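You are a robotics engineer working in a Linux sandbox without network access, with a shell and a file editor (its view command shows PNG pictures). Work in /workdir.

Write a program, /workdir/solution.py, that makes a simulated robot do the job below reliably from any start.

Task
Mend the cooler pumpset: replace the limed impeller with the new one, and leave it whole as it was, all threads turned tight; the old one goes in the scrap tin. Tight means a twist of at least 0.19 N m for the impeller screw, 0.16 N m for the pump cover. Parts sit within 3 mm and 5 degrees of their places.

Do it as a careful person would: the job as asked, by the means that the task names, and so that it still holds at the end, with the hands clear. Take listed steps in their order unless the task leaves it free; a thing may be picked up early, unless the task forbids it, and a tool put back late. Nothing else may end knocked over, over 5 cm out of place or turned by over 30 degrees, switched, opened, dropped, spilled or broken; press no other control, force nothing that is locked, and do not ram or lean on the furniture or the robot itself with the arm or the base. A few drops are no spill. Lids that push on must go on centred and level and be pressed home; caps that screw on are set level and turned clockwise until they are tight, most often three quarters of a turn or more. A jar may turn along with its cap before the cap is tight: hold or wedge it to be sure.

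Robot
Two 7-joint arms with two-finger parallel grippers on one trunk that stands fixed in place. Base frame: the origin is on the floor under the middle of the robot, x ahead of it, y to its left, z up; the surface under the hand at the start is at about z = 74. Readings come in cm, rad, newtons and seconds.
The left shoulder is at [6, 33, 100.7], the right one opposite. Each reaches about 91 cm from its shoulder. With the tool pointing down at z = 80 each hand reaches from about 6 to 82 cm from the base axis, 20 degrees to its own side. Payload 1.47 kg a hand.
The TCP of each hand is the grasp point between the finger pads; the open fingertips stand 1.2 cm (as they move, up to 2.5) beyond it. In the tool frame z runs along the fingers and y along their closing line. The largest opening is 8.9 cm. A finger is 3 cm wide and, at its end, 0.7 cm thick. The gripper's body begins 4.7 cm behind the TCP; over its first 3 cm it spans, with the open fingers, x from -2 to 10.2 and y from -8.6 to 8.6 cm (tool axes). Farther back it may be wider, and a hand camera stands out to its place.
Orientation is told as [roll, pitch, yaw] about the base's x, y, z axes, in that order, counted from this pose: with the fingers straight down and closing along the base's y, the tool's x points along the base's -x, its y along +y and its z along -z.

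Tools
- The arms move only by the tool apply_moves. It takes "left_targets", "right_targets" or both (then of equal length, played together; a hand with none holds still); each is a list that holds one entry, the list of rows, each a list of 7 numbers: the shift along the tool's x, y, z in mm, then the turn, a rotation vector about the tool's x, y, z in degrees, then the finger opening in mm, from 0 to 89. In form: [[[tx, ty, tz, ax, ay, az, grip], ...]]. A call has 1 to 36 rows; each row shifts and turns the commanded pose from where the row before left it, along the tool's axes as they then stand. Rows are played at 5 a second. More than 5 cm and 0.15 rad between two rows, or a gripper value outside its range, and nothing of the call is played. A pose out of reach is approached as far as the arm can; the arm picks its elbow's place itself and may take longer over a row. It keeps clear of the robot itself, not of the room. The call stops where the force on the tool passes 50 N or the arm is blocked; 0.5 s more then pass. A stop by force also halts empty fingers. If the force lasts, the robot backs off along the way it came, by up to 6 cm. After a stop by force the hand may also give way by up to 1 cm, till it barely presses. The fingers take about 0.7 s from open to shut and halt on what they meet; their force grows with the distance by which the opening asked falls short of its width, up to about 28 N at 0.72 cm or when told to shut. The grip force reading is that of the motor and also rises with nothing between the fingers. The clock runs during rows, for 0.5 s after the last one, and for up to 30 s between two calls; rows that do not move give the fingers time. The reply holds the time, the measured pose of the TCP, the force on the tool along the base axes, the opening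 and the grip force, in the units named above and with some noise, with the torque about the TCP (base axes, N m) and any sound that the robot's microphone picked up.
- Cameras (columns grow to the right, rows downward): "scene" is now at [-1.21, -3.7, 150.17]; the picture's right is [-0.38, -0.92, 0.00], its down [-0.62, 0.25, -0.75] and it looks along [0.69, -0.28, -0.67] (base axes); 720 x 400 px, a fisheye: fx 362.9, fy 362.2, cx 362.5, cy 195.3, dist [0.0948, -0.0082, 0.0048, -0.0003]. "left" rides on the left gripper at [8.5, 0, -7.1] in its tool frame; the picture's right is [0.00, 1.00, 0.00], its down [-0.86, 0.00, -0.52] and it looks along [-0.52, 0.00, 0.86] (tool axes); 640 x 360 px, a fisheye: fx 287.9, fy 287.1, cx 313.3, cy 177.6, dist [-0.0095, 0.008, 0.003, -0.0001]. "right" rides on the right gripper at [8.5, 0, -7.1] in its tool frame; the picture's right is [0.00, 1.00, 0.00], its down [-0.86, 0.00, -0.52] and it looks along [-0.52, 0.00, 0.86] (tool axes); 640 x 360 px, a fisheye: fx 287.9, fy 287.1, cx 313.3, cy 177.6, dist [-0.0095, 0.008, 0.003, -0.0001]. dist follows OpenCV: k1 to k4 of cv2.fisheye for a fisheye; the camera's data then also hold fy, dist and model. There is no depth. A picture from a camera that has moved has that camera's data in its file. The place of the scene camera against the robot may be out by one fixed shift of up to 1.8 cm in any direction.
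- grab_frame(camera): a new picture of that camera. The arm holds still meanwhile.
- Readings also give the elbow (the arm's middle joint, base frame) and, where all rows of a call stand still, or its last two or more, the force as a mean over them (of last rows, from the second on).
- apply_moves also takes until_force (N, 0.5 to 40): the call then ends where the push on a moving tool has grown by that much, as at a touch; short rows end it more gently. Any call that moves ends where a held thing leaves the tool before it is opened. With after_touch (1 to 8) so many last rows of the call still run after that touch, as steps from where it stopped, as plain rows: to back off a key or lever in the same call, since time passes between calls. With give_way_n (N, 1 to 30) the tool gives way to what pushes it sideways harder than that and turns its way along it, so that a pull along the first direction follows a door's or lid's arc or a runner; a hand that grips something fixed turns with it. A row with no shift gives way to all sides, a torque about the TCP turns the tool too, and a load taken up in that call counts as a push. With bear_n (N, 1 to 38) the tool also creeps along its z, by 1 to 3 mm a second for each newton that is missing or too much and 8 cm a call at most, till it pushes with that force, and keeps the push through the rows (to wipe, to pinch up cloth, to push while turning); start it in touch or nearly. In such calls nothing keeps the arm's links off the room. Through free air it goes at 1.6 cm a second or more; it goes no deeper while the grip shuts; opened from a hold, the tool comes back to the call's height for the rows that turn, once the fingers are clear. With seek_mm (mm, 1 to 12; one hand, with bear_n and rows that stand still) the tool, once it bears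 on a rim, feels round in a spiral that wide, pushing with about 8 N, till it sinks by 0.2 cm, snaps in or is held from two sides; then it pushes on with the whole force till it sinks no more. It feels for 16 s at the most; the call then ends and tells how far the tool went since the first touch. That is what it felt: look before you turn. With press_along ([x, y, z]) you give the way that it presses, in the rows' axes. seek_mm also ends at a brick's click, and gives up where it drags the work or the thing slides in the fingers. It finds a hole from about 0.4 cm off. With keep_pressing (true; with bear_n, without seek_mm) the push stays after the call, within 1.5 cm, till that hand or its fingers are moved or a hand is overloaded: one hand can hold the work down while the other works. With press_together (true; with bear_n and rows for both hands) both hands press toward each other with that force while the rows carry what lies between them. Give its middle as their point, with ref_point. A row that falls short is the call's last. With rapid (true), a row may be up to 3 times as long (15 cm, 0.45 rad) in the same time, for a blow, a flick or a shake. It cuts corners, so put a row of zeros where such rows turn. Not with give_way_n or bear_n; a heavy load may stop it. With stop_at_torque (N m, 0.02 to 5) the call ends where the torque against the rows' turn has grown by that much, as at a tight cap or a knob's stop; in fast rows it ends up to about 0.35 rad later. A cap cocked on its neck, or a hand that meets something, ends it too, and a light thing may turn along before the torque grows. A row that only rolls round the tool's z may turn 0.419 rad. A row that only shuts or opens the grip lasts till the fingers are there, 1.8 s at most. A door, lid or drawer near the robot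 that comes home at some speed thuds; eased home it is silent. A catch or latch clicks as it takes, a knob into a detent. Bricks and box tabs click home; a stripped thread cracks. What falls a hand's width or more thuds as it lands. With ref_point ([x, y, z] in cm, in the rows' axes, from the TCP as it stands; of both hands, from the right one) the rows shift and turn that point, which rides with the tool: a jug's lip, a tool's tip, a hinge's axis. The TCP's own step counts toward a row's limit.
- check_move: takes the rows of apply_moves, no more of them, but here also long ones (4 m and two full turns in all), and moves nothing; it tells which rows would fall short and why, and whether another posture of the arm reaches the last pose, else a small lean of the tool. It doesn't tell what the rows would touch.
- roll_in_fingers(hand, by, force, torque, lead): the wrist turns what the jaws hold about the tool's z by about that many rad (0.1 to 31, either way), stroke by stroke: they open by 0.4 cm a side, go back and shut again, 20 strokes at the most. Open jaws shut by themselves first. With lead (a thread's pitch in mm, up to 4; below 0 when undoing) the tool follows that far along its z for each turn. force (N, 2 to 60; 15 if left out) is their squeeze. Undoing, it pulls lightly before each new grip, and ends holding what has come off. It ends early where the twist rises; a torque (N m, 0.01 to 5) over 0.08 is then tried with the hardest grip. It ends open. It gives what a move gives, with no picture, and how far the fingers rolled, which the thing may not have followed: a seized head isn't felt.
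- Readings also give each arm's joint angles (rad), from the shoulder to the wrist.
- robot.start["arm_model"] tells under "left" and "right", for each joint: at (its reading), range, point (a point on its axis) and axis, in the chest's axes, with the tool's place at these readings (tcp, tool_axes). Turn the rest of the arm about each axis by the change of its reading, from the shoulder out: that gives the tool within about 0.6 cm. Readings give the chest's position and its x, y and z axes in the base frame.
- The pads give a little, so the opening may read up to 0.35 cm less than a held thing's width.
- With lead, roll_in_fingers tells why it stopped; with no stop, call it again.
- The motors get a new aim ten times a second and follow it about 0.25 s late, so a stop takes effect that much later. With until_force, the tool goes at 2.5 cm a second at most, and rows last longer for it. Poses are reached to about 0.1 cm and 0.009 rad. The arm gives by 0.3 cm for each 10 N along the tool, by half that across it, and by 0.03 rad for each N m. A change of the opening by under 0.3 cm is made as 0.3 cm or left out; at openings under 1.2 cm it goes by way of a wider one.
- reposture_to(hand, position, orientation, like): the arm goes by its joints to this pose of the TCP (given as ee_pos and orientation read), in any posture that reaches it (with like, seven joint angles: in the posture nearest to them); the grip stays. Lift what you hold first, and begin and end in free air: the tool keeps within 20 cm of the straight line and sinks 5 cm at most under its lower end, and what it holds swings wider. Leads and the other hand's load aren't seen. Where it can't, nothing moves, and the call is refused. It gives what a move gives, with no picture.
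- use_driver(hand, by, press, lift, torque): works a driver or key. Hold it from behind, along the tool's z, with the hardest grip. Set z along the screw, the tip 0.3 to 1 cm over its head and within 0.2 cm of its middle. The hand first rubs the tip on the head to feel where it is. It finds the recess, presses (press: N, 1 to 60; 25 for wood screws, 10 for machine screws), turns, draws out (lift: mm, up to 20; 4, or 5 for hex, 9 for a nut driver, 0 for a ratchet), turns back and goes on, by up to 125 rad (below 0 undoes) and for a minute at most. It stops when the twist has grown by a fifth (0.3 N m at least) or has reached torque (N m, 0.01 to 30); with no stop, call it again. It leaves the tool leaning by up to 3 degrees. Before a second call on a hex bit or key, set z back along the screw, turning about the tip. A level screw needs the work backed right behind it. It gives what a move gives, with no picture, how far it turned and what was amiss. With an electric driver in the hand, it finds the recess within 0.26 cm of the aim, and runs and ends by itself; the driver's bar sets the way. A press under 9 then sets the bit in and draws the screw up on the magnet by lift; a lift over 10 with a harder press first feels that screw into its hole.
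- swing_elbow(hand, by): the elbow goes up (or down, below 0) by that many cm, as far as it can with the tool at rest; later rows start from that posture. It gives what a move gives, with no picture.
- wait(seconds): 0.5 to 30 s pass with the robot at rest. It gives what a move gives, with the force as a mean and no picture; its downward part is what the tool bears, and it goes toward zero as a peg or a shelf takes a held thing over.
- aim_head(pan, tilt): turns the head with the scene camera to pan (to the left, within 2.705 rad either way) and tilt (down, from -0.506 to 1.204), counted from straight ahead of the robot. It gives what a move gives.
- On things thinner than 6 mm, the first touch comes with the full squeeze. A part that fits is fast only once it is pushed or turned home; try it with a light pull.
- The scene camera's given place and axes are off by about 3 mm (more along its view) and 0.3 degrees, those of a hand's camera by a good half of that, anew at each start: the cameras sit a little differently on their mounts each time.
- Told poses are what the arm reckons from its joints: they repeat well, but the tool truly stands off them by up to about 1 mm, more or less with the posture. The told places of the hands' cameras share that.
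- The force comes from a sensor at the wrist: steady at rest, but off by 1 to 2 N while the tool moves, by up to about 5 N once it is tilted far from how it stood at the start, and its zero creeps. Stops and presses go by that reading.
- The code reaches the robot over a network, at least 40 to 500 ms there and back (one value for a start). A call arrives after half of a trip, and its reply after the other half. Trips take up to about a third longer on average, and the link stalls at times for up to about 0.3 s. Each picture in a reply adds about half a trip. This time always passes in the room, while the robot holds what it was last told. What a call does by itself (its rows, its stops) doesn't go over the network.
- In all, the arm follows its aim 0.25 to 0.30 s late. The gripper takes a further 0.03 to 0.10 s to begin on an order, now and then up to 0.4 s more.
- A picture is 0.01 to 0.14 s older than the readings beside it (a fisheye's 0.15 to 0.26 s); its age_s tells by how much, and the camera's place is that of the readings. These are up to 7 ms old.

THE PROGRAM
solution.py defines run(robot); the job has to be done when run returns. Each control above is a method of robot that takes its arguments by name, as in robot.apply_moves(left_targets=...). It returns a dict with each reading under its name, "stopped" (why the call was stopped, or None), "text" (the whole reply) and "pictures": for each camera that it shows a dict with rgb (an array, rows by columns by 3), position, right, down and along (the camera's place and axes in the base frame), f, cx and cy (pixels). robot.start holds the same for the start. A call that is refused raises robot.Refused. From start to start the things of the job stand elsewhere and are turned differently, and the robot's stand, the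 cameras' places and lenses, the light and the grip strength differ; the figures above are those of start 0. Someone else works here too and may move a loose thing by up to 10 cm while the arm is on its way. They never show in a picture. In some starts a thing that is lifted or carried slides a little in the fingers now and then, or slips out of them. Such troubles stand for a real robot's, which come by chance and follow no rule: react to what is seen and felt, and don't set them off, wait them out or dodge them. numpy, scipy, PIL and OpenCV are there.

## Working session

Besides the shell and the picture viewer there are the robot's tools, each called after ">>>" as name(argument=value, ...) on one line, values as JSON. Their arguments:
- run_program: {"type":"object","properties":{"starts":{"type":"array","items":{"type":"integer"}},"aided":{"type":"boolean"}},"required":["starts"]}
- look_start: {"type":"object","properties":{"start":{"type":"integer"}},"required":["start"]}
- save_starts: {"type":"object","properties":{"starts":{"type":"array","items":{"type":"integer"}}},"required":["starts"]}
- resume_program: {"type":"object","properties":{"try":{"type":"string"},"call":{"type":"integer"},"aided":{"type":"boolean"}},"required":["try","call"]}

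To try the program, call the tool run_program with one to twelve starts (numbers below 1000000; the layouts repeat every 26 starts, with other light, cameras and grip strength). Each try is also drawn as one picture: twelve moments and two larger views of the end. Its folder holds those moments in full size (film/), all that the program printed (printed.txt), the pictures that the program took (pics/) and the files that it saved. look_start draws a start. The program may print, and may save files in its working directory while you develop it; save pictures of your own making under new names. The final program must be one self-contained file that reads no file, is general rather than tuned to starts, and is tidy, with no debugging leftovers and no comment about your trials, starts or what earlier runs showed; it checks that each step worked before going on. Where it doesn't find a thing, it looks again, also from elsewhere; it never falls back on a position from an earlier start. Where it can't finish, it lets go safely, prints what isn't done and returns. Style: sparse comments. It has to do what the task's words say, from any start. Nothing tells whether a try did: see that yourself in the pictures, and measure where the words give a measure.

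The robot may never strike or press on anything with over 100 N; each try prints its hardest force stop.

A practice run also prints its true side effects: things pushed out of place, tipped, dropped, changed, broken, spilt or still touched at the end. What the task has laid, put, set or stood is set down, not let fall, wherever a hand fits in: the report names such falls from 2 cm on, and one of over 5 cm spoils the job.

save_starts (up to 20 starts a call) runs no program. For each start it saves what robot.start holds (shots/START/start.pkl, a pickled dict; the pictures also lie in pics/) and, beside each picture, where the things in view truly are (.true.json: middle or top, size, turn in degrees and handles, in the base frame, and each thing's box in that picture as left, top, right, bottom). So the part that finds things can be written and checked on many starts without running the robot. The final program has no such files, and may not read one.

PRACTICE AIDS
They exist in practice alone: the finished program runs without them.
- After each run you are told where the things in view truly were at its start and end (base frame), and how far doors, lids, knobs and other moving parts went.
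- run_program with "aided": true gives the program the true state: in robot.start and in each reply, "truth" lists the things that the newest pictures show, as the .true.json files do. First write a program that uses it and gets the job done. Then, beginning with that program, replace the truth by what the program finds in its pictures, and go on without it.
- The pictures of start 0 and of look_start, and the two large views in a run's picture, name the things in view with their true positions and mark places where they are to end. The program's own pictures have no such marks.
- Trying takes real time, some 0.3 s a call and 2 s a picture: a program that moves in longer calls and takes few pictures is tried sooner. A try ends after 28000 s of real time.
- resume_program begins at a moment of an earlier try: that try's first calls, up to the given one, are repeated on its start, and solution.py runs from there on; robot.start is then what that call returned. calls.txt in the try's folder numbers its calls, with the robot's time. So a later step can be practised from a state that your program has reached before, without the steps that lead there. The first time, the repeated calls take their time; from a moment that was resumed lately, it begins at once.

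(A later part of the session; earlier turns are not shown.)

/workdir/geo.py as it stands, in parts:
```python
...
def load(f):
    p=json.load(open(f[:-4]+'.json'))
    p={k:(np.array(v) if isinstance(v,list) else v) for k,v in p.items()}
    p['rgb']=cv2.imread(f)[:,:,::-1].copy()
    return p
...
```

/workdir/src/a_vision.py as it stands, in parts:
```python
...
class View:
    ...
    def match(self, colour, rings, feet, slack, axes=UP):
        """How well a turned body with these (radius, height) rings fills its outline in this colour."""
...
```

```bash
cd /workdir && for r in runs/00[3-9]_start0 runs/01[0-6]_start0; do echo == $r; grep -E "roll_in|w 0\.8[0-9]" $r/printed.txt | cut -c1-260 | head -8; done; cat main1.py | head -80
```

```text
== runs/003_start0
== runs/004_start0
== runs/005_start0
== runs/006_start0
== runs/007_start0
5 grip t 277.1 [64.98, -4.99, 94.34] [  0.11  -0.17 -29.79] F [0.4, 1.2, 0.6] T [-0.06, -0.01, 0.01] w 0.88 28.3 stop None
7 turn t 278.4 [64.99, -4.99, 94.34] [  0.23  -0.23 -25.9 ] F [0.4, 0.7, 0.4] T [-0.02, 0.02, -0.07] w 0.88 27.8 stop None
8 turn t 279.4 [64.98, -4.99, 94.34] [  0.11  -0.17 -21.77] F [0.0, 0.5, 0.3] T [-0.04, 0.02, -0.05] w 0.88 27.3 stop None
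9 turn t 280.5 [64.99, -5.0, 94.34] [  0.11  -0.17 -17.93] F [-0.3, 0.2, 0.6] T [-0.06, 0.0, -0.06] w 0.88 28.3 stop None
10 turn t 281.6 [65.01, -5.0, 94.34] [  0.06  -0.23 -14.04] F [0.6, 0.8, 0.1] T [-0.05, 0.01, -0.07] w 0.88 28.1 stop None
11 turn t 282.7 [65.02, -4.97, 94.32] [ -0.11  -0.11 -10.08] F [0.4, 0.4, 0.0] T [-0.1, 0.06, -0.06] w 0.88 28.3 stop None
12 turn t 283.8 [65.02, -4.97, 94.32] [-0.11 -0.23 -6.13] F [-0.3, -0.3, 0.2] T [-0.05, 0.0, -0.03] w 0.88 27.6 stop None
13 turn t 284.8 [65.01, -4.97, 94.33] [-0.17 -0.17 -1.89] F [0.1, 0.4, 0.1] T [-0.08, 0.07, -0.07] w 0.88 28.2 stop None
== runs/008_start0
== runs/009_start0
26 roll t 540.6 [65.01, -4.98, 95.4] [-0.8   0.   -1.38] F [-0.1, 0.2, -0.9] T [-0.03, 0.0, 0.0] w 0.88 27.6 stop it has come off its thread and is still held
28  t 543.1 [64.98, -4.97, 96.9] [-0.8   0.   -1.38] F [-0.2, 0.0, -0.9] T [-0.01, 0.0, 0.0] w 0.88 28.3 stop None
30  t 544.2 [64.96, -4.97, 98.79] [-0.23  0.    0.17] F [-0.3, 0.7, -1.7] T [-0.08, -0.02, 0.01] w 0.88 27.7 stop None
== runs/010_start0
4  t 551.1 [69.02, -25.98, 83.11] [  0.    -0.11 -89.9 ] F [-0.4, 0.1, -0.6] T [-0.03, -0.03, 0.0] w 0.88 27.5 stop None
6 in t 555.6 [69.07, -25.98, 81.65] [  0.    -0.11 -89.9 ] F [-0.1, 0.2, -0.3] T [-0.05, -0.02, 0.0] w 0.88 28.0 stop stopped in row 18 (right hand): the force on the tool changed by as much as was asked; the commanded pose now lies on the row's line, as far a
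== runs/011_start0
21 grip t 642.0 [69.05, -26.01, 81.7] [  0.11  -0.11 -90.01] F [-0.5, 0.4, -0.5] T [-0.06, -0.06, 0.0] w 0.88 28.1 stop None
26  t 651.0 [64.98, -4.98, 95.84] [ 0.29 -0.11  0.  ] F [-0.4, 0.3, -0.6] T [-0.05, -0.04, 0.01] w 0.88 28.2 stop None
28 in t 655.7 [65.03, -4.98, 94.9] [ 0.17 -0.11  0.  ] F [0.0, 0.2, -0.6] T [-0.06, -0.03, 0.0] w 0.88 28.3 stop stopped in row 19 (right hand): the force on the tool changed by as much as was asked; the commanded pose now lies on the row's line, as far along 
== runs/012_start0
== runs/013_start0
== runs/014_start0
== runs/015_start0
== runs/016_start0

def run(robot):
    b = Bot(robot)
    h='right'; b.grip[h]=0
    az=np.radians(25); ax=np.array([-np.sin(az),np.cos(az),0])
    R=Rot.from_rotvec(-ax*np.radians(8)).as_matrix()@down(0)
    tip=np.array([65,-5,92.2+0.5])
    for i in range(2):
        b.go(h, tip-R[:,2]*7.19, R, step=0.5); b.hand(h,0); b.show(h)
    print([ (t['name'],t.get('centre')) for t in b.last['truth']])
    r=b.call('use_driver', hand=h, by=-3, press=10, lift=4); b.show(h,'drv'); extra(r)
    print([ (t['name'],t.get('centre'),t['yaw']) for t in b.last['truth']])
    tr(b,h,['driver','impeller screw','limed'])
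    r=b.call('use_driver', hand=h, by=-6.28, press=10, lift=4); b.show(h,'drv'); extra(r); tr(b,h,['driver','impeller screw','limed'])
    r=b.call('use_driver', hand=h, by=15, press=10, lift=4, torque=0.38); b.show(h,'drv'); extra(r); tr(b,h,['driver','impeller screw','limed'])
```

```bash
cd /workdir && for r in 007 008 009 011; do echo == $r; cut -c1-230 runs/${r}_start0/printed.txt | head -60; done
```

```text
== 007
1  t 270.4 [64.98, -4.92, 95.99] [  0.06   0.11 -29.68] F [0.0, 0.3, 0.2] T [-0.05, 0.01, -0.01] w 1.36 0.0 stop None
2  t 271.9 [64.95, -5.06, 94.77] [  0.     0.11 -30.08] F [0.0, 0.4, 0.3] T [-0.06, 0.0, 0.0] w 1.36 0.1 stop None
3 touch t 275.1 [64.97, -5.02, 94.31] [  0.11   0.11 -30.08] F [0.1, 0.4, 0.7] T [-0.04, 0.03, -0.01] w 1.36 0.0 stop stopped in row 13 (right hand): the force on the tool changed by as much as was asked; the commanded pose now li
4  t 276.0 [64.99, -5.06, 94.33] [  0.11  -0.17 -29.79] F [0.2, 0.2, 0.6] T [0.0, 0.04, 0.01] w 1.36 0.6 stop None
5 grip t 277.1 [64.98, -4.99, 94.34] [  0.11  -0.17 -29.79] F [0.4, 1.2, 0.6] T [-0.06, -0.01, 0.01] w 0.88 28.3 stop None
7 turn t 278.4 [64.99, -4.99, 94.34] [  0.23  -0.23 -25.9 ] F [0.4, 0.7, 0.4] T [-0.02, 0.02, -0.07] w 0.88 27.8 stop None
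8 turn t 279.4 [64.98, -4.99, 94.34] [  0.11  -0.17 -21.77] F [0.0, 0.5, 0.3] T [-0.04, 0.02, -0.05] w 0.88 27.3 stop None
9 turn t 280.5 [64.99, -5.0, 94.34] [  0.11  -0.17 -17.93] F [-0.3, 0.2, 0.6] T [-0.06, 0.0, -0.06] w 0.88 28.3 stop None
10 turn t 281.6 [65.01, -5.0, 94.34] [  0.06  -0.23 -14.04] F [0.6, 0.8, 0.1] T [-0.05, 0.01, -0.07] w 0.88 28.1 stop None
11 turn t 282.7 [65.02, -4.97, 94.32] [ -0.11  -0.11 -10.08] F [0.4, 0.4, 0.0] T [-0.1, 0.06, -0.06] w 0.88 28.3 stop None
12 turn t 283.8 [65.02, -4.97, 94.32] [-0.11 -0.23 -6.13] F [-0.3, -0.3, 0.2] T [-0.05, 0.0, -0.03] w 0.88 27.6 stop None
13 turn t 284.8 [65.01, -4.97, 94.33] [-0.17 -0.17 -1.89] F [0.1, 0.4, 0.1] T [-0.08, 0.07, -0.07] w 0.88 28.2 stop None
14 turn t 285.9 [65.02, -4.96, 94.33] [-0.17 -0.29  2.12] F [0.0, 0.4, 0.1] T [-0.06, -0.01, -0.03] w 0.88 27.8 stop None
15 turn t 287.0 [65.01, -4.97, 94.33] [-0.11 -0.34  5.9 ] F [2.1, 2.2, 0.1] T [0.02, -0.01, -0.05] w 0.88 27.8 stop None
16 turn t 288.1 [65.0, -4.97, 94.33] [ 0.   -0.29  9.91] F [0.1, 0.4, 0.4] T [-0.06, 0.04, -0.04] w 0.88 28.3 stop None
   T impeller screw [65.0, -5.0, 91.4] [1.6, 1.6, 1.6] -88.0 0 [90.6, 92.2]
   T limed impeller [65.0, -5.0, 90.3] [3.7, 3.7, 2.8] -90.0 0 [88.9, 91.7]
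18 turn t 289.4 [65.01, -4.97, 94.33] [ 0.   -0.29  4.3 ] F [-0.4, 0.1, 0.6] T [-0.06, 0.01, 0.05] w 0.88 27.8 stop None
19 turn t 290.4 [65.0, -4.97, 94.33] [ 0.   -0.29 -1.78] F [0.6, 0.4, 0.0] T [-0.05, 0.05, 0.03] w 0.88 27.9 stop None
20 turn t 291.5 [65.0, -4.97, 94.33] [ 0.   -0.23 -7.68] F [0.5, 0.9, 0.1] T [-0.05, 0.04, 0.05] w 0.88 28.3 stop None
21 turn t 292.6 [65.0, -4.98, 94.33] [  0.    -0.23 -13.69] F [0.4, 0.3, 0.1] T [-0.05, 0.04, 0.03] w 0.88 28.2 stop None
22 turn t 293.7 [65.0, -4.98, 94.33] [  0.    -0.17 -19.6 ] F [0.0, 0.3, 0.1] T [-0.09, -0.01, 0.0] w 0.88 28.1 stop None
23 turn t 294.8 [65.0, -4.98, 94.33] [  0.11  -0.17 -25.78] F [0.2, 0.3, -0.1] T [-0.08, 0.0, 0.03] w 0.88 27.6 stop None
24 turn t 295.8 [65.01, -4.99, 94.33] [  0.11  -0.23 -31.57] F [0.8, 0.6, 0.0] T [-0.07, 0.05, 0.07] w 0.88 27.6 stop None
25 turn t 296.9 [65.01, -4.99, 94.33] [  0.11  -0.17 -37.59] F [0.1, 0.4, 0.2] T [-0.11, -0.01, 0.08] w 0.88 27.9 stop None
26 turn t 298.0 [64.99, -4.97, 94.33] [  0.11  -0.11 -43.6 ] F [0.1, 0.1, 0.0] T [-0.07, 0.01, 0.04] w 0.88 27.7 stop None
27 turn t 299.1 [64.99, -4.98, 94.33] [  0.11  -0.17 -50.02] F [-0.1, 0.4, 0.2] T [-0.09, -0.01, 0.03] w 0.88 28.4 stop None
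28 turn t 300.1 [64.99, -4.97, 94.34] [  0.    -0.23 -55.58] F [0.0, 0.2, 0.1] T [-0.02, 0.01, 0.01] w 0.88 27.5 stop None
29 turn t 301.2 [65.0, -5.0, 94.34] [  0.    -0.17 -61.88] F [0.1, 0.3, 0.1] T [-0.09, 0.01, 0.04] w 0.88 27.9 stop None
   T impeller screw [65.0, -5.0, 91.4] [1.6, 1.6, 1.6] -89.0 0 [90.6, 92.2]
   T limed impeller [65.0, -5.0, 90.3] [3.7, 3.7, 2.8] -90.0 0 [88.9, 91.7]
== 008
   T stubby screwdriver [69.0, -31.6, 79.5] [9.5, 3.6, 3.3] 90.0 83 [74.6, 84.5]
4  t 275.6 [68.99, -31.98, 81.88] [ 0.52  0.17 -0.11] F [-0.1, 0.2, 0.1] T [-0.04, -0.01, 0.0] w 5.47 0.0 stop None
5 grip t 276.9 [68.99, -31.95, 81.92] [ 0.23  0.11 -0.11] F [0.3, 0.4, 0.2] T [-0.07, 0.02, 0.0] w 3.12 27.5 stop None
   T stubby screwdriver [69.0, -31.6, 79.5] [9.5, 3.6, 3.3] 90.0 84 [74.6, 84.5]
7  t 278.6 [68.99, -32.0, 82.99] [ 0.29  0.   -0.11] F [0.1, 0.6, -0.8] T [-0.02, 0.01, 0.0] w 3.12 28.0 stop None
8  t 280.8 [69.02, -32.03, 90.06] [-0.29 -0.23  0.52] F [0.1, 0.2, -0.8] T [-0.04, 0.03, -0.01] w 3.12 28.1 stop None
   T stubby screwdriver [69.1, -31.7, 87.7] [9.5, 3.6, 3.3] 89.0 84 [82.8, 92.6]
   T stubby screwdriver [60.0, -21.7, 85.6] [9.5, 3.6, 3.3] 93.0 84 [80.7, 90.5]
13 table t 289.1 [60.02, -21.88, 81.19] [ 0.11 -0.11  0.  ] F [0.3, 0.4, 0.2] T [-0.09, 0.03, 0.0] w 3.12 27.7 stop stopped in row 21 (right hand): the force on the tool changed by as much as was asked; the commanded pose now lies
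   T stubby screwdriver [60.0, -21.5, 78.8] [9.5, 3.6, 3.3] 90.0 84 [73.9, 83.7]
L 7.189999999999998
   T stubby screwdriver [65.1, -4.6, 99.6] [9.5, 3.6, 3.3] 90.0 84 [94.7, 104.5]
18  t 294.4 [64.87, -4.9, 99.96] [ 0.11 -0.11  0.  ] F [-0.5, 0.2, -0.5] T [-0.06, -0.04, 0.01] w 3.12 27.9 stop None
   T stubby screwdriver [64.9, -4.6, 97.5] [9.5, 3.6, 3.3] 92.0 84 [92.6, 102.4]
20 drv t 323.4 [65.02, -5.07, 99.17] [   0.4     0.4  -101.41] F [-0.1, 0.9, -0.9] T [-0.09, 0.03, -0.01] w 3.12 27.9 stop None
   X ['turned: -2.985'] {'turned': -2.985}
   T impeller screw [65.0, -5.0, 91.4] [1.6, 1.6, 1.6] 83.0 0 [90.6, 92.2]
   T limed impeller [65.0, -5.0, 90.3] [3.7, 3.7, 2.8] -90.0 0 [88.9, 91.7]
   T stubby screwdriver [65.4, -5.1, 96.9] [9.5, 3.6, 3.3] -6.0 83 [91.9, 101.8]
22 drv t 344.0 [65.02, -5.02, 99.31] [ 1.7000e-01 -1.1000e-01 -1.1591e+02] F [-0.3, 0.3, -0.6] T [-0.16, 0.04, 0.0] w 3.12 27.9 stop None
   X ['turned: -6.248'] {'turned': -6.248}
   T impeller screw [65.0, -5.0, 91.5] [1.6, 1.6, 1.6] 74.0 0 [90.7, 92.3]
   T limed impeller [65.0, -5.0, 90.3] [3.7, 3.7, 2.8] -90.0 0 [88.9, 91.7]
   T stubby screwdriver [65.3, -5.2, 97.0] [9.5, 3.6, 3.3] -22.0 84 [92.0, 101.9]
24 drv t 396.3 [65.03, -5.03, 99.78] [ 0.29 -1.32 -5.61] F [0.0, 0.7, -1.2] T [-0.12, 0.02, 0.0] w 3.12 27.6 stop None
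   X ['turned: -17.122'] {'turned': -17.122}
   T impeller screw [65.0, -5.0, 91.7] [1.6, 1.6, 1.6] -87.0 0 [90.9, 92.5]
   T limed impeller [65.0, -5.0, 90.3] [3.7, 3.7, 2.8] -90.0 0 [88.9, 91.7]
   T stubby screwdriver [65.0, -4.7, 97.4] [9.5, 3.6, 3.3] 88.0 83 [92.5, 102.4]
== 009
1  t 324.9 [64.97, -5.0, 101.97] [   0.4     0.4  -101.36] F [0.1, 0.8, -1.1] T [-0.12, 0.01, -0.01] w 3.12 28.2 stop None
5  t 332.6 [69.01, -31.92, 86.57] [-0.17  0.29  0.11] F [-0.1, 0.9, -0.6] T [-0.12, -0.01, 0.0] w 3.12 28.3 stop None
   T stubby screwdriver [69.0, -31.6, 84.2] [9.5, 3.6, 3.3] 95.0 84 [79.3, 89.1]
7 in t 337.2 [68.99, -32.01, 81.9] [ 0.11 -0.4  -0.4 ] F [0.3, 0.9, 0.1] T [-0.09, -0.01, 0.0] w 3.12 27.8 stop stopped in row 18 (right hand): the force on the tool changed by as much as was asked; the commanded pose now lies on 
   T stubby screwdriver [69.0, -31.6, 79.5] [9.5, 3.6, 3.3] 89.0 83 [74.6, 84.5]
   T stubby screwdriver [69.0, -31.6, 79.5] [9.5, 3.6, 3.3] 90.0 83 [74.6, 84.5]
13  t 345.5 [64.96, -4.99, 95.05] [ 0.23 -0.4   0.17] F [-0.1, 0.5, -0.1] T [-0.08, -0.02, 0.0] w 1.81 0.1 stop None
14 touch t 350.4 [64.98, -5.01, 94.2] [ 0.   -0.11 -0.11] F [-0.2, 0.8, 0.5] T [-0.12, -0.02, 0.0] w 1.81 0.0 stop stopped in row 21 (right hand): the force on the tool changed by as much as was asked; the commanded pose now lies 
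15  t 351.2 [64.99, -5.01, 94.2] [ 0.11 -0.11 -0.11] F [-0.3, 0.7, 0.3] T [-0.11, -0.03, 0.01] w 1.81 0.0 stop None
16 roll t 383.5 [65.04, -4.96, 94.43] [-0.52  0.23 -0.29] F [0.1, 0.5, -0.5] T [-0.1, 0.03, 0.0] w 1.48 0.1 stop None
   X ['fingers rolled: -6.283', 'strokes: 3'] {'fingers rolled': -6.283, 'strokes': 3}
   T impeller screw [65.0, -5.0, 91.5] [1.6, 1.6, 1.6] 75.0 0 [90.7, 92.3]
18 roll t 415.0 [64.95, -4.94, 94.52] [-0.69  0.29 -0.29] F [-0.2, 0.4, -0.3] T [-0.06, -0.01, -0.01] w 1.48 0.0 stop None
   X ['fingers rolled: -6.283', 'strokes: 3'] {'fingers rolled': -6.283, 'strokes': 3}
   T impeller screw [65.0, -5.0, 91.6] [1.6, 1.6, 1.6] 63.0 0 [90.8, 92.4]
20 roll t 446.8 [65.01, -4.94, 94.59] [-0.97  0.17 -0.8 ] F [0.1, 0.0, -0.4] T [0.0, 0.03, 0.0] w 1.48 0.0 stop None
   X ['fingers rolled: -6.283', 'strokes: 3'] {'fingers rolled': -6.283, 'strokes': 3}
   T impeller screw [65.0, -5.0, 91.7] [1.6, 1.6, 1.6] 57.0 0 [90.9, 92.5]
22 roll t 478.9 [65.03, -4.94, 94.68] [-0.97  0.29 -0.92] F [0.1, -0.2, -0.4] T [0.02, 0.02, -0.01] w 1.48 0.1 stop None
   X ['fingers rolled: -6.283', 'strokes: 3'] {'fingers rolled': -6.283, 'strokes': 3}
   T impeller screw [65.0, -5.0, 91.8] [1.6, 1.6, 1.6] 58.0 0 [90.9, 92.6]
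24 roll t 510.8 [64.99, -4.95, 94.79] [-0.69  0.   -1.2 ] F [0.0, 0.0, -0.7] T [-0.02, 0.01, 0.0] w 1.48 0.1 stop None
   X ['fingers rolled: -6.283', 'strokes: 3'] {'fingers rolled': -6.283, 'strokes': 3}
   T impeller screw [65.0, -5.0, 91.8] [1.6, 1.6, 1.6] 54.0 0 [91.0, 92.6]
26 roll t 540.6 [65.01, -4.98, 95.4] [-0.8   0.   -1.38] F [-0.1, 0.2, -0.9] T [-0.03, 0.0, 0.0] w 0.88 27.6 stop it has come off its thread and is still held
   X ['fingers rolled: -6.283', 'strokes: 3', 'stopped: it has come off its thread and is still held'] {'fingers rolled': -6.283, 'strokes': 3}
   T impeller screw [65.0, -5.0, 92.5] [1.6, 1.6, 1.6] 51.0 1 [91.6, 93.3]
28  t 543.1 [64.98, -4.97, 96.9] [-0.8   0.   -1.38] F [-0.2, 0.0, -0.9] T [-0.01, 0.0, 0.0] w 0.88 28.3 stop None
   T impeller screw [65.0, -5.0, 94.0] [1.6, 1.6, 1.6] 51.0 1 [93.1, 94.8]
30  t 544.2 [64.96, -4.97, 98.79] [-0.23  0.    0.17] F [-0.3, 0.7, -1.7] T [-0.08, -0.02, 0.01] w 0.88 27.7 stop None
   T impeller screw [65.0, -5.0, 96.2] [1.6, 1.6, 1.6] 53.0 0 [95.4, 97.0]
== 011
3  t 615.9 [43.85, -18.98, 78.08] [-0.11 -0.11  0.11] F [-0.4, 0.4, -0.6] T [-0.06, -0.04, 0.02] w 3.49 0.0 stop None
4 grip t 617.2 [43.85, -18.99, 78.08] [-0.11 -0.11  0.  ] F [-0.4, 0.4, -0.6] T [-0.07, -0.03, 0.01] w 1.81 28.4 stop None
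   T new impeller [43.8, -19.0, 75.4] [3.7, 3.7, 2.8] -115.0 0 [74.0, 76.8]
9  t 624.1 [64.97, -5.05, 96.08] [ 0.17 -0.11  0.11] F [-0.5, 0.2, -0.8] T [-0.05, -0.05, 0.0] w 1.81 28.0 stop None
   T new impeller [64.9, -5.0, 93.4] [3.7, 3.7, 2.8] -115.0 0 [92.0, 94.8]
11 on t 629.8 [65.01, -5.01, 93.0] [ 0.17 -0.11  0.11] F [-0.5, 0.3, -0.2] T [-0.07, -0.03, 0.01] w 1.81 27.6 stop stopped in row 24 (right hand): the force on the tool changed by as much as was asked; the commanded pose now lies 
   T new impeller [65.0, -5.0, 90.3] [3.7, 3.7, 2.8] -115.0 0 [88.9, 91.7]
   T new impeller [65.0, -5.0, 90.3] [3.7, 3.7, 2.8] -115.0 0 [88.9, 91.7]
20  t 640.9 [69.05, -26.01, 81.7] [  0.11  -0.11 -90.18] F [-0.5, 0.4, -0.6] T [-0.06, -0.05, 0.0] w 2.0 0.1 stop None
21 grip t 642.0 [69.05, -26.01, 81.7] [  0.11  -0.11 -90.01] F [-0.5, 0.4, -0.5] T [-0.06, -0.06, 0.0] w 0.88 28.1 stop None
26  t 651.0 [64.98, -4.98, 95.84] [ 0.29 -0.11  0.  ] F [-0.4, 0.3, -0.6] T [-0.05, -0.04, 0.01] w 0.88 28.2 stop None
   T impeller screw [65.0, -5.0, 92.8] [1.6, 1.6, 1.6] 53.0 0 [92.0, 93.7]
28 in t 655.7 [65.03, -4.98, 94.9] [ 0.17 -0.11  0.  ] F [0.0, 0.2, -0.6] T [-0.06, -0.03, 0.0] w 0.88 28.3 stop stopped in row 19 (right hand): the force on the tool changed by as much as was asked; the commanded pose now lies on
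   T impeller screw [65.0, -5.0, 91.9] [1.6, 1.6, 1.6] 55.0 0 [91.1, 92.7]
30 roll t 674.1 [65.01, -4.97, 94.83] [   0.     -0.4  -179.79] F [-0.2, 0.3, -0.6] T [-0.04, -0.01, 0.0] w 1.48 0.1 stop None
   X ['fingers rolled: 6.283', 'strokes: 3'] {'fingers rolled': 6.283, 'strokes': 3}
   T new impeller [65.0, -5.0, 90.3] [3.7, 3.7, 2.8] -115.0 0 [88.9, 91.7]
   T impeller screw [65.0, -5.0, 91.8] [1.6, 1.6, 1.6] 59.0 0 [91.0, 92.6]
32 roll t 701.5 [64.91, -4.92, 94.76] [   0.52   -0.29 -179.79] F [-0.1, 0.1, -0.6] T [-0.02, 0.0, -0.01] w 1.48 0.1 stop None
   X ['fingers rolled: 6.283', 'strokes: 4'] {'fingers rolled': 6.283, 'strokes': 4}
   T new impeller [65.0, -5.0, 90.3] [3.7, 3.7, 2.8] -115.0 0 [88.9, 91.7]
   T impeller screw [65.0, -5.0, 91.7] [1.6, 1.6, 1.6] 61.0 0 [90.9, 92.5]
34 roll t 735.5 [65.02, -5.03, 94.57] [ 0.8   0.4  56.61] F [-0.4, 0.2, -0.8] T [-0.06, -0.03, 0.01] w 1.48 0.0 stop None
   X ['fingers rolled: 6.283', 'strokes: 5'] {'fingers rolled': 6.283, 'strokes': 5}
   T new impeller [65.0, -5.0, 90.3] [3.7, 3.7, 2.8] -115.0 0 [88.9, 91.7]
   T impeller screw [65.0, -5.0, 91.6] [1.6, 1.6, 1.6] 55.0 0 [90.8, 92.5]
36 roll t 762.0 [65.03, -5.0, 94.49] [ 0.92  0.29 56.49] F [-0.4, 0.2, -1.0] T [-0.04, -0.03, 0.0] w 1.48 0.0 stop None
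   X ['fingers rolled: 6.283', 'strokes: 3'] {'fingers rolled': 6.283, 'strokes': 3}
   T new impeller [65.0, -5.0, 90.3] [3.7, 3.7, 2.8] -115.0 0 [88.9, 91.7]
   T impeller screw [65.0, -5.0, 91.6] [1.6, 1.6, 1.6] 60.0 0 [90.8, 92.4]
38 roll t 788.5 [65.02, -5.03, 94.43] [ 1.09  0.4  56.72] F [-0.5, 0.1, -1.1] T [-0.02, -0.05, 0.0] w 1.55 0.0 stop None
   X ['fingers rolled: 6.283', 'strokes: 3'] {'fingers rolled': 6.283, 'strokes': 3}
   T new impeller [65.0, -5.0, 90.3] [3.7, 3.7, 2.8] -115.0 0 [88.9, 91.7]
   T impeller screw [65.0, -5.0, 91.5] [1.6, 1.6, 1.6] 68.0 0 [90.7, 92.3]
40 roll t 815.2 [65.02, -5.1, 94.33] [ 1.09  0.4  56.89] F [-0.6, 0.2, -0.9] T [-0.03, -0.06, -0.01] w 1.48 0.1 stop None
   X ['fingers rolled: 6.283', 'strokes: 3'] {'fingers rolled': 6.283, 'strokes': 3}
   T new impeller [65.0, -5.0, 90.3] [3.7, 3.7, 2.8] -115.0 0 [88.9, 91.7]
   T impeller screw [65.0, -5.0, 91.4] [1.6, 1.6, 1.6] 87.0 0 [90.6, 92.2]
42 roll t 849.1 [65.0, -4.96, 94.39] [  0.8   -0.97 136.82] F [-0.5, 0.0, -1.0] T [-0.01, -0.04, 0.01] w 1.44 0.2 stop it turns too hard, or the strokes slip, at about 0.13 N m
   X ['fingers rolled: 4.398', 'strokes: 4', 'stopped: it turns too hard, or the strokes slip, at about 0.13 N m'] {'fingers rolled': 4.398, 'strokes': 4}
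   T new impeller [65.0, -5.0, 90.3] [3.7, 3.7, 2.8] -116.0 0 [88.9, 91.7]
   T impeller screw [65.0, -5.0, 91.4] [1.6, 1.6, 1.6] 85.0 0 [90.6, 92.2]
```

```bash
cd /workdir && grep -vE "^ +T " runs/018_start4/printed.txt | cut -c1-250 | head -75; python3 - <<'E'
import pickle
d=pickle.load(open('shots/0/start.pkl','rb'))
for h in ('left','right'):
    m=d['arm_model'][h]
    print(h,[j['range'] for j in m['joints']] if 'joints' in m else m)
E
```

```text
   >> STEP survey
1 t2.1 L reposture_to  [35.99, 36.0, 110.93] [-16.7  -2.6  36.2] F [-0.3, -0.6, 0.0] Tz 0.04 w 8.88 J 0.3 -0.8 -0.4 2.3 -0.1 1.4 -2.5 
2 t8.5 R reposture_to  [36.01, -36.01, 111.01] [ 16.7  -2.9 -36. ] F [0.0, 0.1, 0.2] Tz 0.0 w 8.88 J 0.3 -0.8 -0.4 2.3 -0.1 1.4 -2.5 
3 t9.8 R aim_head {'pan': 0.0, 'tilt': 0.9} [36.02, -36.02, 111.01] [ 16.7  -2.9 -36.1] F [-0.2, -0.2, 0.3] Tz 0.0 w 8.88 J 0.3 -0.8 -0.4 2.3 -0.1 1.4 -2.5 
4 grab_frame {'camera': 'scene'}
5 grab_frame {'camera': 'left'}
6 grab_frame {'camera': 'right'}
   >> survey strainer [65.57  4.75 87.5 ] 0.86
   >> survey screwdriver [ 69.33 -22.05  74.76] 0.69
   >> survey new impeller [52.11  1.72 74.  ] 0.69
   >> survey scrap tin [67.62 35.5  74.  ] 0.72
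   >> STEP remove_strainer
7 t17.3 L r20  [65.59, 4.69, 99.82] [   0.2    0.2 -145.3] F [-0.1, 0.1, 0.3] Tz 0.0 w 5.4 J 0.3 0.8 0.3 0.9 -0.2 1.5 1.1 
8 grab_frame {'camera': 'left'}
   >> sight strainer [64.89  5.04 87.5 ] 0.64
9 t19.3 L r3  [64.82, 5.0, 98.46] [   0.2    0.2 -145.4] F [0.0, -0.2, 0.1] Tz 0.01 w 0.0 J 0.3 0.7 0.3 1.0 -0.2 1.4 1.1 
10 t22.2 L r15 {'until_force': 2.0} [64.89, 5.01, 97.55] [   0.1    0.2 -145.4] F [-0.3, 0.2, 0.5] Tz 0.02 w 0.0 J 0.3 0.7 0.3 1.1 -0.2 1.4 1.1 stopped in row 12 (left hand): TOUCH
11 t23.0 L r1  [64.85, 5.03, 98.11] [  -0.1   -0.2 -145.4] F [0.1, -0.1, 0.1] Tz 0.0 w 0.0 J 0.3 0.7 0.3 1.0 -0.2 1.4 1.1 
   >> top strainer 0.01
12 t24.2 L r1  [64.86, 5.04, 98.11] [  -0.1   -0.2 -145.4] F [0.1, -0.2, 0.1] Tz 0.0 w 4.75 J 0.3 0.7 0.3 1.0 -0.2 1.4 1.1 
13 t25.7 L r4 {'until_force': 5.0} [64.85, 5.03, 96.2] [  -0.1   -0.2 -145.4] F [-0.1, 0.1, 0.1] Tz 0.01 w 4.75 J 0.2 0.7 0.3 1.1 -0.2 1.4 1.1 
14 t26.9 L r1  [64.93, 4.93, 96.21] [   0.    -0.2 -145.4] F [2.1, -1.8, 0.1] Tz 0.01 w 2.76 J 0.2 0.7 0.3 1.1 -0.2 1.4 1.1 
15 t29.9 L r8  [65.02, 5.01, 96.25] [  0.2   0.  -55.3] F [1.0, 2.3, 0.4] Tz -0.04 w 2.76 J 0.4 0.7 0.0 1.1 -0.0 1.4 2.6 
   >> pump [65.03  5.   74.01]
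16 t32.9 L r12  [65.06, 5.01, 99.44] [  0.    0.1 -55.3] F [-0.2, -0.1, -0.2] Tz 0.01 w 2.76 J 0.4 0.7 0.0 1.0 -0.0 1.5 2.6  heard: pop
17 t36.8 L r16  [48.0, 16.04, 83.64] [  0.    0.1 -55.3] F [0.2, 0.1, -0.5] Tz 0.01 w 2.76 J 0.4 0.1 0.0 2.3 -0.0 0.7 2.6 
18 t38.8 L r8 {'until_force': 2.5} [48.03, 16.04, 82.76] [  0.    0.1 -55.3] F [-0.1, 0.0, 0.4] Tz 0.01 w 2.76 J 0.4 0.2 0.0 2.3 -0.0 0.7 2.6 stopped in row 7 (left hand): TOUCH
   >> put strainer [48. 16. 74.] 0.11
19 t40.2 L r3  [48.06, 16.05, 85.73] [  0.    0.1 -55.3] F [0.1, -0.1, 0.2] Tz 0.0 w 4.44 J 0.4 0.1 0.0 2.3 -0.0 0.8 2.6 
   >> STEP remove_cover
20 t45.8 L r25  [65.07, 5.01, 95.46] [ 0.1 -0.2  4.4] F [-0.1, 0.0, 0.4] Tz 0.01 w 6.84 J 0.4 0.7 0.0 1.1 -0.0 1.3 -2.6 
21 t48.9 L r7  [65.0, 4.99, 91.28] [ 0.1 -0.1  4.4] F [0.2, -0.4, 0.0] Tz 0.01 w 5.57 J 0.4 0.7 0.0 1.2 -0.0 1.2 -2.6 
22 t52.2 L r13  [64.99, 5.04, 91.51] [  0.2  -0.1 -55.4] F [-0.3, 0.0, 0.6] Tz 0.02 w 5.57 J 0.9 0.9 -0.9 1.2 0.6 1.4 2.3 
23 t53.6 L r3  [65.04, 5.05, 93.75] [  0.2  -0.1 -55.4] F [0.2, 0.0, 0.0] Tz 0.0 w 6.79 J 0.9 0.8 -0.9 1.1 0.6 1.4 2.3 
24 t58.2 L r17  [65.06, 5.01, 93.73] [0.2 0.2 4.4] F [-0.5, 0.5, 0.3] Tz 0.0 w 3.0 J 0.4 0.7 0.1 1.1 -0.0 1.3 -2.6 
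25 t61.7 L r13  [65.05, 4.98, 94.01] [  0.1   0.  -55.4] F [-0.1, -0.2, 0.3] Tz -0.01 w 3.0 J 0.9 0.8 -0.8 1.1 0.6 1.4 2.3 
26 t66.4 L r17  [65.03, 5.01, 94.03] [0.2 0.2 4.8] F [0.8, -0.8, 0.4] Tz -0.02 w 3.0 J 0.4 0.7 0.0 1.1 -0.0 1.3 -2.6 
27 t69.6 L r13  [65.02, 4.96, 94.26] [  0.1  -0.1 -55.2] F [0.2, -0.5, 0.2] Tz 0.01 w 3.0 J 0.9 0.8 -0.8 1.1 0.6 1.4 2.3 
28 t71.2 L r5 {'until_force': 3.5} [65.0, 5.0, 94.67] [  0.    0.  -55.2] F [0.1, -0.3, -0.1] Tz 0.01 w 3.0 J 0.9 0.8 -0.8 1.1 0.6 1.4 2.3 
29 t72.7 L r4  [65.07, 5.05, 98.02] [  0.    0.  -55.2] F [-0.2, -0.6, -0.1] Tz 0.0 w 3.0 J 0.9 0.8 -0.8 1.0 0.6 1.5 2.4 
30 t76.7 L r17  [50.08, -12.03, 79.76] [ -0.1   0.  -75.5] F [-0.1, -0.5, 0.1] Tz 0.01 w 3.0 J 1.3 0.9 -0.7 1.5 0.6 1.0 2.3 
31 t78.8 L r8 {'until_force': 2.5} [50.06, -12.06, 78.85] [ -0.1   0.  -75.5] F [0.2, -0.6, 0.6] Tz 0.01 w 3.0 J 1.3 0.9 -0.7 1.5 0.6 1.0 2.3 stopped in row 8 (left hand): TOUCH
   >> put cover [ 50. -12.  74.] 0.05
32 t80.2 L r3  [50.02, -12.01, 81.85] [ -0.1   0.  -75.5] F [0.0, -0.4, -0.2] Tz 0.01 w 4.56 J 1.3 0.8 -0.7 1.5 0.6 1.1 2.3 
   >> STEP loosen_screw
   >> plan screwdriver 0.12 Pose(p=array([ 69.33, -22.05,  81.95]), yaw=np.float64(-180.0), tilt=array([ 0., -0.,  0.]))
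33 t87.3 L r32  [36.0, 35.98, 111.04] [-16.7  -2.7  36.4] F [0.0, -0.7, 0.1] Tz 0.03 w 4.61 J 1.0 -1.2 -0.6 2.3 -0.6 1.6 -2.0 
34 t91.9 R r19  [69.35, -22.06, 87.95] [   0.2   -0.2 -180. ] F [-0.3, -0.3, 0.2] Tz 0.0 w 5.28 J 0.2 0.7 -0.0 1.3 0.0 1.1 0.2 
35 grab_frame {'camera': 'right'}
   >> sight screwdriver [ 69.02 -22.    74.76] 0.8
   >> flats 4.02 0.06
36 t93.1 R r2  [69.04, -22.03, 84.45] [   0.2    0.  -176. ] F [-0.2, -0.2, -0.3] Tz 0.0 w 5.28 J 0.2 0.7 -0.0 1.4 0.0 1.0 0.1 
37 t95.0 R r6 {'until_force': 5.0} [69.02, -22.02, 81.9] [   0.2    0.  -176.1] F [0.0, -0.3, 0.1] Tz 0.0 w 5.28 J 0.2 0.7 -0.0 1.4 0.0 1.0 0.1 
38 t96.2 R r1  [69.02, -22.05, 81.9] [  -0.3    0.  -176.1] F [-0.1, -0.3, 0.2] Tz 0.0 w 3.12 J 0.2 0.7 -0.0 1.4 0.0 1.0 0.1 
39 t99.0 R r8  [68.95, -22.08, 81.96] [  0.3   0.2 -85.8] F [-0.3, -0.2, 0.2] Tz 0.0 w 3.36 J -0.0 0.7 0.3 1.4 -0.2 1.0 -1.3 
40 t100.8 R r6  [68.91, -22.1, 87.19] [  0.3   0.2 -85.8] F [-0.2, 0.2, -1.0] Tz 0.0 w 3.36 J -0.0 0.7 0.3 1.4 -0.2 1.1 -1.4 
41 t105.2 R r19  [64.39, 4.55, 99.97] [ 3.3 -5.8  2.4] F [0.0, -0.1, -0.6] Tz 0.0 w 3.36 J 0.3 0.8 0.6 0.8 -0.4 1.4 -2.5 
42 t106.3 R r2  [64.39, 4.54, 99.97] [ 3.3 -5.8  2.4] F [0.1, -0.4, -0.9] Tz 0.01 w 3.36 J 0.3 0.8 0.6 0.8 -0.4 1.4 -2.5 
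43 t132.5 R use_driver {'by': -2.44, 'press': 10, 'lift': 4} [64.35, 4.62, 99.2] [   2.5    5.1 -133.6] F [-0.7, 0.6, -0.7] Tz 0.0 w 3.36 J 0.5 0.8 0.2 0.8 -0.2 1.4 -0.2  turned: -2.426
   >> tip [-0.01 -0.13  1.44]
44 t136.2 R r15  [68.82, -22.1, 87.19] [  0.1   0.  -86.3] F [-0.3, -0.4, -0.8] Tz 0.0 w 3.36 J -0.0 0.7 0.3 1.4 -0.2 1.1 -1.4 
45 t137.2 R r2  [68.88, -22.08, 86.69] [  0.1   0.  -86.3] F [-0.1, -0.3, -0.7] Tz 0.0 w 3.36 J -0.0 0.7 0.3 1.4 -0.2 1.1 -1.4 
46 t139.7 R r17 {'until_force': 3.0} [68.97, -22.08, 84.58] [  0.    0.  -85.8] F [0.2, -0.7, -0.5] Tz -0.01 w 3.36 J -0.0 0.7 0.3 1.4 -0.2 1.1 -1.4 stopped in row 10 (right hand): TOUCH
47 t141.0 R r10 {'until_force': 3.0} [68.95, -22.13, 84.12] [  0.    0.  -85.9] F [1.6, -0.7, -1.3] Tz -0.01 w 3.36 J -0.0 0.7 0.3 1.4 -0.2 1.0 -1.4 stopped in row 4 (right hand): TOUCH
48 t142.7 R r9 {'until_force': 3.0} [68.97, -22.11, 83.39] [  0.    0.  -85.8] F [1.3, -0.6, -1.4] Tz -0.01 w 3.36 J -0.0 0.7 0.3 1.4 -0.2 1.0 -1.4 stopped in row 5 (right hand): TOUCH
49 t144.0 R r6 {'until_force': 3.0} [68.94, -22.1, 82.96] [  0.    0.  -85.8] F [0.9, -0.3, -0.8] Tz 0.0 w 3.36 J -0.0 0.7 0.3 1.4 -0.2 1.0 -1.4 stopped in row 4 (right hand): TOUCH
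   >> holster 1.01
50 t155.0 R r3 {'bear_n': 5, 'seek_mm': 4} [69.01, -22.05, 81.94] [ -0.5  -0.3 -86.6] F [-0.5, -0.2, 1.9] Tz 0.0 w 3.36 J -0.0 0.8 0.3 1.4 -0.2 1.0 -1.3 stopped in row 3 (right hand): it sank and bears again, or is held from two sides the right tool 
51 t156.2 R r1 {'until_force': 4.0} [69.02, -22.09, 81.95] [ -0.4   0.2 -86.2] F [-0.2, -0.3, 1.1] Tz 0.0 w 3.36 J -0.0 0.8 0.3 1.4 -0.2 1.0 -1.4 stopped in row 1 (right hand): TOUCH
52 t157.8 R r4  [68.88, -21.94, 87.38] [ -0.1  -0.4 -86.1] F [-0.2, -0.2, -0.3] Tz -0.01 w 5.04 J -0.0 0.7 0.3 1.4 -0.2 1.1 -1.4 
   >> STEP remove_impeller
53 t161.9 R r17  [35.94, -35.9, 110.89] [ 16.9  -2.8 -36. ] F [-0.1, -0.2, 0.3] Tz -0.01 w 5.09 J -0.2 -0.7 -0.0 2.3 0.2 1.4 -2.8 
54 t165.2 L r13  [64.9, 4.86, 96.2] [-0.1  0.   4.7] F [0.0, -0.2, 0.0] Tz 0.01 w 1.97 J 3.1 -0.9 -2.1 1.1 -0.8 1.5 -2.3 
55 t166.9 L r3  [64.93, 4.89, 95.58] [-0.1  0.   4.3] F [0.0, -0.2, 0.1] Tz 0.02 w 0.0 J 3.0 -0.9 -2.1 1.1 -0.8 1.5 -2.3 
56 t169.6 L r15 {'until_force': 2.0} [64.93, 4.92, 94.73] [-0.1  0.   4.3] F [-0.1, -0.4, 0.5] Tz 0.01 w 0.0 J 3.0 -0.9 -2.1 1.1 -0.8 1.5 -2.3 stopped in row 11 (left hand): TOUCH
left {'at': [0.93061, -0.34104, -0.27751, 1.75912, -0.09303, 1.71095, -2.48587], 'range': [[-3.05433, 3.05433], [-2.02458, 2.05949], [-3.05433, 3.05433], [-0.05236, 3.15905], [-3.05433, 3.05433], [-1.65806, 3.10669], [-3.05433, 3.05433]], 'point': [[6.0, 33.0, 0.0], [6.0, 33.0, 0.0], [0.15, 40.86, 27.61], [4.14, 37.9, 29.3], [30.62, 18.46, 41.72], [30.62, 18.46, 41.72], [36.64, 13.83, 32.02]], 'axis': [[0.0, 0.0, -1.0], [0.802, 0.5974, 0.0], [0.1998, -0.2682, -0.9424], [0.617, 0.7816, -0.0916], [-0.7851, 0.6034, -0.1395], [0.6094, 0.7929, 0.0004], [-0.0001, -0.0005, 1.0]], 'slides': [False, False, False, False, False, False, False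], 'tcp': [36.64, 13.84, 17.04], 'tool_axes': [[-1.0, -0.0004, -0.0001], [-0.0004, 1.0, 0.0005], [0.0001, 0.0005, -1.0]]}
right {'at': [1.07966, -0.53128, -0.40719, 2.03366, -0.20211, 1.60221, -2.42496], 'range': [[-3.05433, 3.05433], [-2.02458, 2.05949], [-3.05433, 3.05433], [-0.05236, 3.15905], [-3.05433, 3.05433], [-1.65806, 3.10669], [-3.05433, 3.05433]], 'point': [[6.0, -33.0, 0.0], [6.0, -33.0, 0.0], [-1.0, -46.09, 25.26], [2.79, -43.4, 27.7], [29.44, -22.23, 36.36], [29.44, -22.23, 36.36], [35.16, -17.24, 26.66]], 'axis': [[0.0, 0.0, 1.0], [-0.8818, 0.4716, 0.0], [-0.2389, -0.4467, 0.8622], [-0.6487, 0.7342, 0.2006], [0.7532, 0.657, 0.0312], [-0.6573, 0.7536, 0.0], [-0.0003, -0.0002, -1.0]], 'slides': [False, False, False, False, False, False, False], 'tcp': [35.16, -17.24, 11.68], 'tool_axes': [[-1.0, -0.0006, 0.0003], [-0.0006, 1.0, -0.0002], [-0.0003, -0.0002, -1.0]]}
```

```bash
cd /workdir && python3 - <<'E'
import re,glob
import numpy as np
for f in sorted(glob.glob('runs/018_*/printed.txt')):
    out=[]
    for l in open(f):
        m=re.match(r'\s+T (pump strainer|pump cover|stubby screwdriver) .* tilt (\S+) yaw \S+ rel \[(.*)\]',l)
        if m:
            r=np.array(m.group(3).split(),float); out.append((m.group(1),int(m.group(2)),r))
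    s=''
    for n in ('pump strainer','pump cover','stubby screwdriver'):
        a=np.array([np.append(r,t) for k,t,r in out if k==n])
        if len(a): s+=' %s z %s tilt %s |'%(n[:9],' '.join('%.1f'%v for v in a[:,2]),set(a[:,3].astype(int).tolist()))
    print(f[9:17],s)
E
grep -h "top strainer\|>> pump \|holster\|>> tip" runs/018_*/printed.txt | tr -s ' ' | paste - - - - | head -20; cat mock.py | head -70
```

```text
start0/p  pump stra z 4.8 4.9 4.8 7.8 tilt {0, 1} | pump cove z 0.7 2.9 2.9 2.9 2.8 2.9 2.9 tilt {0} |
start10/  pump stra z 4.8 4.8 4.8 tilt {0} | pump cove z 0.7 3.0 3.0 3.0 2.9 3.0 3.0 tilt {0} | stubby sc z 2.5 2.5 2.4 2.4 2.4 2.4 2.4 2.4 tilt {88, 83, 85, 87} |
start12/  pump stra z 4.8 4.8 4.8 tilt {0} | pump cove z 0.6 3.0 2.8 2.8 2.8 2.9 2.9 5.9 tilt {0, 2} | stubby sc z 2.3 2.3 2.4 2.4 2.3 2.4 tilt {83} |
start13/  pump stra z 5.0 4.9 4.9 tilt {0} | pump cove z 0.7 3.0 3.0 3.0 3.0 3.0 3.0 tilt {0, 1} | stubby sc z 2.5 2.5 2.5 2.4 2.5 2.5 2.5 tilt {83} |
start16/  pump stra z 5.0 4.9 4.9 tilt {0, 1} | pump cove z 0.7 2.9 3.0 3.0 3.0 3.0 3.0 6.0 tilt {0} | stubby sc z 2.5 2.5 2.5 2.5 2.4 2.1 2.2 2.2 2.2 2.1 2.2 2.1 2.1 7.9 tilt {82, 83, 84, 86, 88} |
start17/  pump stra z 4.8 4.8 4.9 tilt {0, 1} | pump cove z 0.7 2.9 2.9 3.0 2.9 2.9 3.0 5.9 tilt {0} | stubby sc z 2.5 2.4 tilt {83} |
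start19/  pump stra z 4.8 4.8 4.8 7.8 tilt {0, 1} | pump cove z 0.6 2.9 3.0 2.9 3.0 2.9 2.9 tilt {0} |
start2/p  pump stra z 4.9 4.8 4.9 tilt {0} | pump cove z 0.7 3.0 2.9 2.9 3.0 2.9 3.0 6.0 tilt {0, 1} | stubby sc z 2.4 2.4 2.5 2.4 2.4 2.4 2.4 2.4 2.5 2.4 2.4 2.5 tilt {81, 83, 84, 85} |
start21/  pump stra z 4.9 4.9 4.9 tilt {0} | pump cove z 0.7 2.9 2.9 2.9 2.9 2.9 3.0 tilt {0} | stubby sc z 2.4 2.5 2.4 2.5 2.4 2.4 2.5 2.4 2.4 2.4 2.5 2.5 2.5 tilt {82, 83, 84} |
start4/p  pump stra z 4.9 4.9 5.0 tilt {0} | pump cove z 0.6 2.9 3.0 3.0 2.9 3.0 3.0 tilt {0} | stubby sc z 2.4 2.4 2.4 2.4 2.4 2.4 2.4 2.4 2.4 2.4 2.5 tilt {89, 83, 78} |
start8/p  pump stra z 4.8 4.7 4.7 tilt {0} | pump cove z 0.6 2.9 2.9 2.8 2.8 2.8 2.9 tilt {0} | stubby sc z 2.5 2.5 2.5 2.5 2.5 2.4 2.4 2.5 2.5 tilt {83} |
start9/p  pump stra z 5.1 5.0 5.0 tilt {0, 1} | pump cove z 0.8 3.1 3.0 3.0 3.0 3.0 3.0 3.0 6.1 tilt {0, 2} | stubby sc z 2.5 2.5 2.4 2.5 1.9 1.9 1.9 1.9 1.9 1.9 8.0 tilt {81, 83, 84, 85} |
 >> top strainer 0.0	 >> pump [65. -4.97 74. ]	 >> top strainer -0.04	 >> pump [64.97 4.96 73.96]
 >> tip [-0.13 -0.21 1.56]	 >> holster -0.01	 >> top strainer 0.0	 >> pump [65.02 -4.97 74. ]
 >> tip [-0.03 -0.04 1.48]	 >> holster -0.05	 >> top strainer 0.12	 >> pump [ 65.08 -10.07 74.12]
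 >> tip [-0.08 0.17 1.43]	 >> holster 0.03	 >> top strainer 0.03	 >> pump [65.02 5.05 74.03]
 >> tip [-0.07 -0.22 1.54]	 >> holster 0.93	 >> top strainer 0.01	 >> pump [ 69.97 -14.97 74.01]
 >> pump [ 70. -14.97 74.01]	 >> top strainer -0.02	 >> pump [64.96 -9.94 73.98]	 >> top strainer 0.08
 >> pump [65.07 -0.05 74.08]	 >> tip [-0.01 0.08 1.5 ]	 >> holster 0.59	 >> top strainer 0.02
 >> pump [ 64.99 -10.01 74.02]	 >> pump [65.01 -9.99 74.02]	 >> tip [0.06 0.03 1.4 ]	 >> holster 0.83
 >> top strainer 0.01	 >> pump [65.03 5. 74.01]	 >> tip [-0.01 -0.13 1.44]	 >> holster 1.01
 >> top strainer 0.0	 >> pump [64.97 -5.02 74. ]	 >> tip [ 0.02 -0.11 1.65]	 >> holster 0.07
 >> top strainer 0.15	 >> pump [64.97 0.1 74.15]	 >> pump [65. 0.13 74.15]	 >> tip [-0.23 -0.07 1.41]
 >> holster 2.18			
import pickle,json,sys,io,contextlib
src=''.join(open('src/'+f).read() for f in ['a_vision.py','b_arm.py','c_job.py'])
exec(src)
VERB=len(sys.argv)>1
def log(*a):
    if VERB: print('  >>',*a)
np.set_printoptions(precision=2,suppress=True)
class Refused(Exception): pass
class Mock:
    Refused=Refused
    def __init__(s,d):
        s.d=d; s.t=0; s.p={};s.R={};s.yaw={};s.w={}; s.worst=0; s.j7=0; s.n=0; s.pics=0
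        for h in('left','right'):
            s.p[h]=np.array(d[h+'_ee_pos']); s.R[h]=Rotation.from_euler('xyz',d[h+'_orientation']).as_matrix()*[-1,1,-1]; s.yaw[h]=0; s.w[h]=8.88
        s.start=s.rep(); s.start['pictures']=d['pictures']; s.want=0
    def j(s,h):
        sd=1 if h=='left' else -1
        az=np.degrees(np.arctan2(s.p[h][1]-33*sd,s.p[h][0]-6))
        return np.radians(sd*(s.yaw[h]-az))-np.pi
    def rep(s):
        r={'stopped':None,'text':'','clock':s.t}
        for h in('left','right'):
            r[h+'_ee_pos']=list(s.p[h]); r[h+'_orientation']=list(Rotation.from_matrix(s.R[h]*[-1,1,-1]).as_euler('xyz')); r[h+'_grip_width']=s.w[h]
            r[h+'_joint angles']=[0]*6+[s.j(h)]; r[h+'_torque']=[0,0,0.4]; r[h+'_force']=[0,0,0]
        return r
    def apply_moves(s,**kw):
        s.n+=1
        for h in('left','right'):
            if h+'_targets' not in kw: continue
            rows=kw[h+'_targets'][0]; assert 1<=len(rows)<=36
            for r in rows:
                a=np.radians(r[3:6]); lim=0.419 if np.hypot(*a[:2])<1e-6 else 0.15
                assert np.linalg.norm(r[:3])<=50 and np.linalg.norm(a)<=lim and 0<=r[6]<=89,r
                s.p[h]=s.p[h]+s.R[h]@np.array(r[:3])/10; s.R[h]=s.R[h]@Rotation.from_rotvec(a).as_matrix()
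                y=np.degrees(np.arctan2(-s.R[h][0,1],s.R[h][1,1])); s.yaw[h]=y+360*round((s.yaw[h]-y)/360)
                s.w[h]=r[6]/10 if r[6]>0 else s.want
                arm=getattr(JOB,h); z=s.R[h][:,2]; b=arm.shoulder-(s.p[h]-24.7*z)
                s.worst=max(s.worst,np.linalg.norm(b-7.6*unit(b-z*(b@z)))); s.j7=max(s.j7,abs(s.j(h)))
            if VERB: print(h[0],len(rows),s.p[h],round(s.yaw[h]),'tilt %.1f'%np.degrees(np.arccos(-s.R[h][2,2].clip(-1,1))),round(s.w[h],2),{k:v for k,v in kw.items() if 'targets' not in k})
        s.t+=0.2*len(rows)+0.8
        r=s.rep()
        return r
    def reposture_to(s,hand,position,orientation,like):
        s.p[hand]=np.array(position); s.R[hand]=Rotation.from_euler('xyz',orientation).as_matrix()*[-1,1,-1]; s.yaw[hand]=np.degrees(orientation[2]); s.t+=3; return s.rep()
    def aim_head(s,**k): return s.rep()
    def grab_frame(s,camera): s.pics+=1; return {'pictures':s.d['pictures']}
    def use_driver(s,**k): s.t+=25; return dict(s.rep(),turned=k['by'],stopped='the twist has grown' if k['by']>0 else None)
Arm.holds=lambda s,w:True
Arm.check_load=lambda s:None
View.__init__=lambda *a:None
View.mask=lambda *a:None
View.sample=lambda s,m,p:-np.real(np.exp(1j*np.linspace(0,2*np.pi,72,endpoint=False))**4)[None]
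def fit(self,views,area,z):
    if self.at is not None: return self.at.copy(),0.9
    return np.array([*TR[self.name][:2],z]),0.9
Part.fit=fit
ji=Job.__init__
def init(self,r):
    global JOB; JOB=self; ji(self,r)
Job.__init__=init
for s in ([int(sys.argv[1])] if VERB else range(26)):
    d=pickle.load(open(f'shots/{s}/start.pkl','rb'))
    T={}
    for c in ['scene','left','right']:
        for t in json.load(open(f'shots/{s}/pics/000_{c}.true.json'))['things']: T[t['name']]=t
    c=np.array(T['pump strainer']['centre'])
    TR={'strainer':c,'new impeller':T['new impeller']['centre'],'screwdriver':c+[4,-27,0],'scrap tin':T['kpump scrap']['top']}
    M=Mock(d)
    try: run(M); e=''
    except Trouble as t: e=t
```

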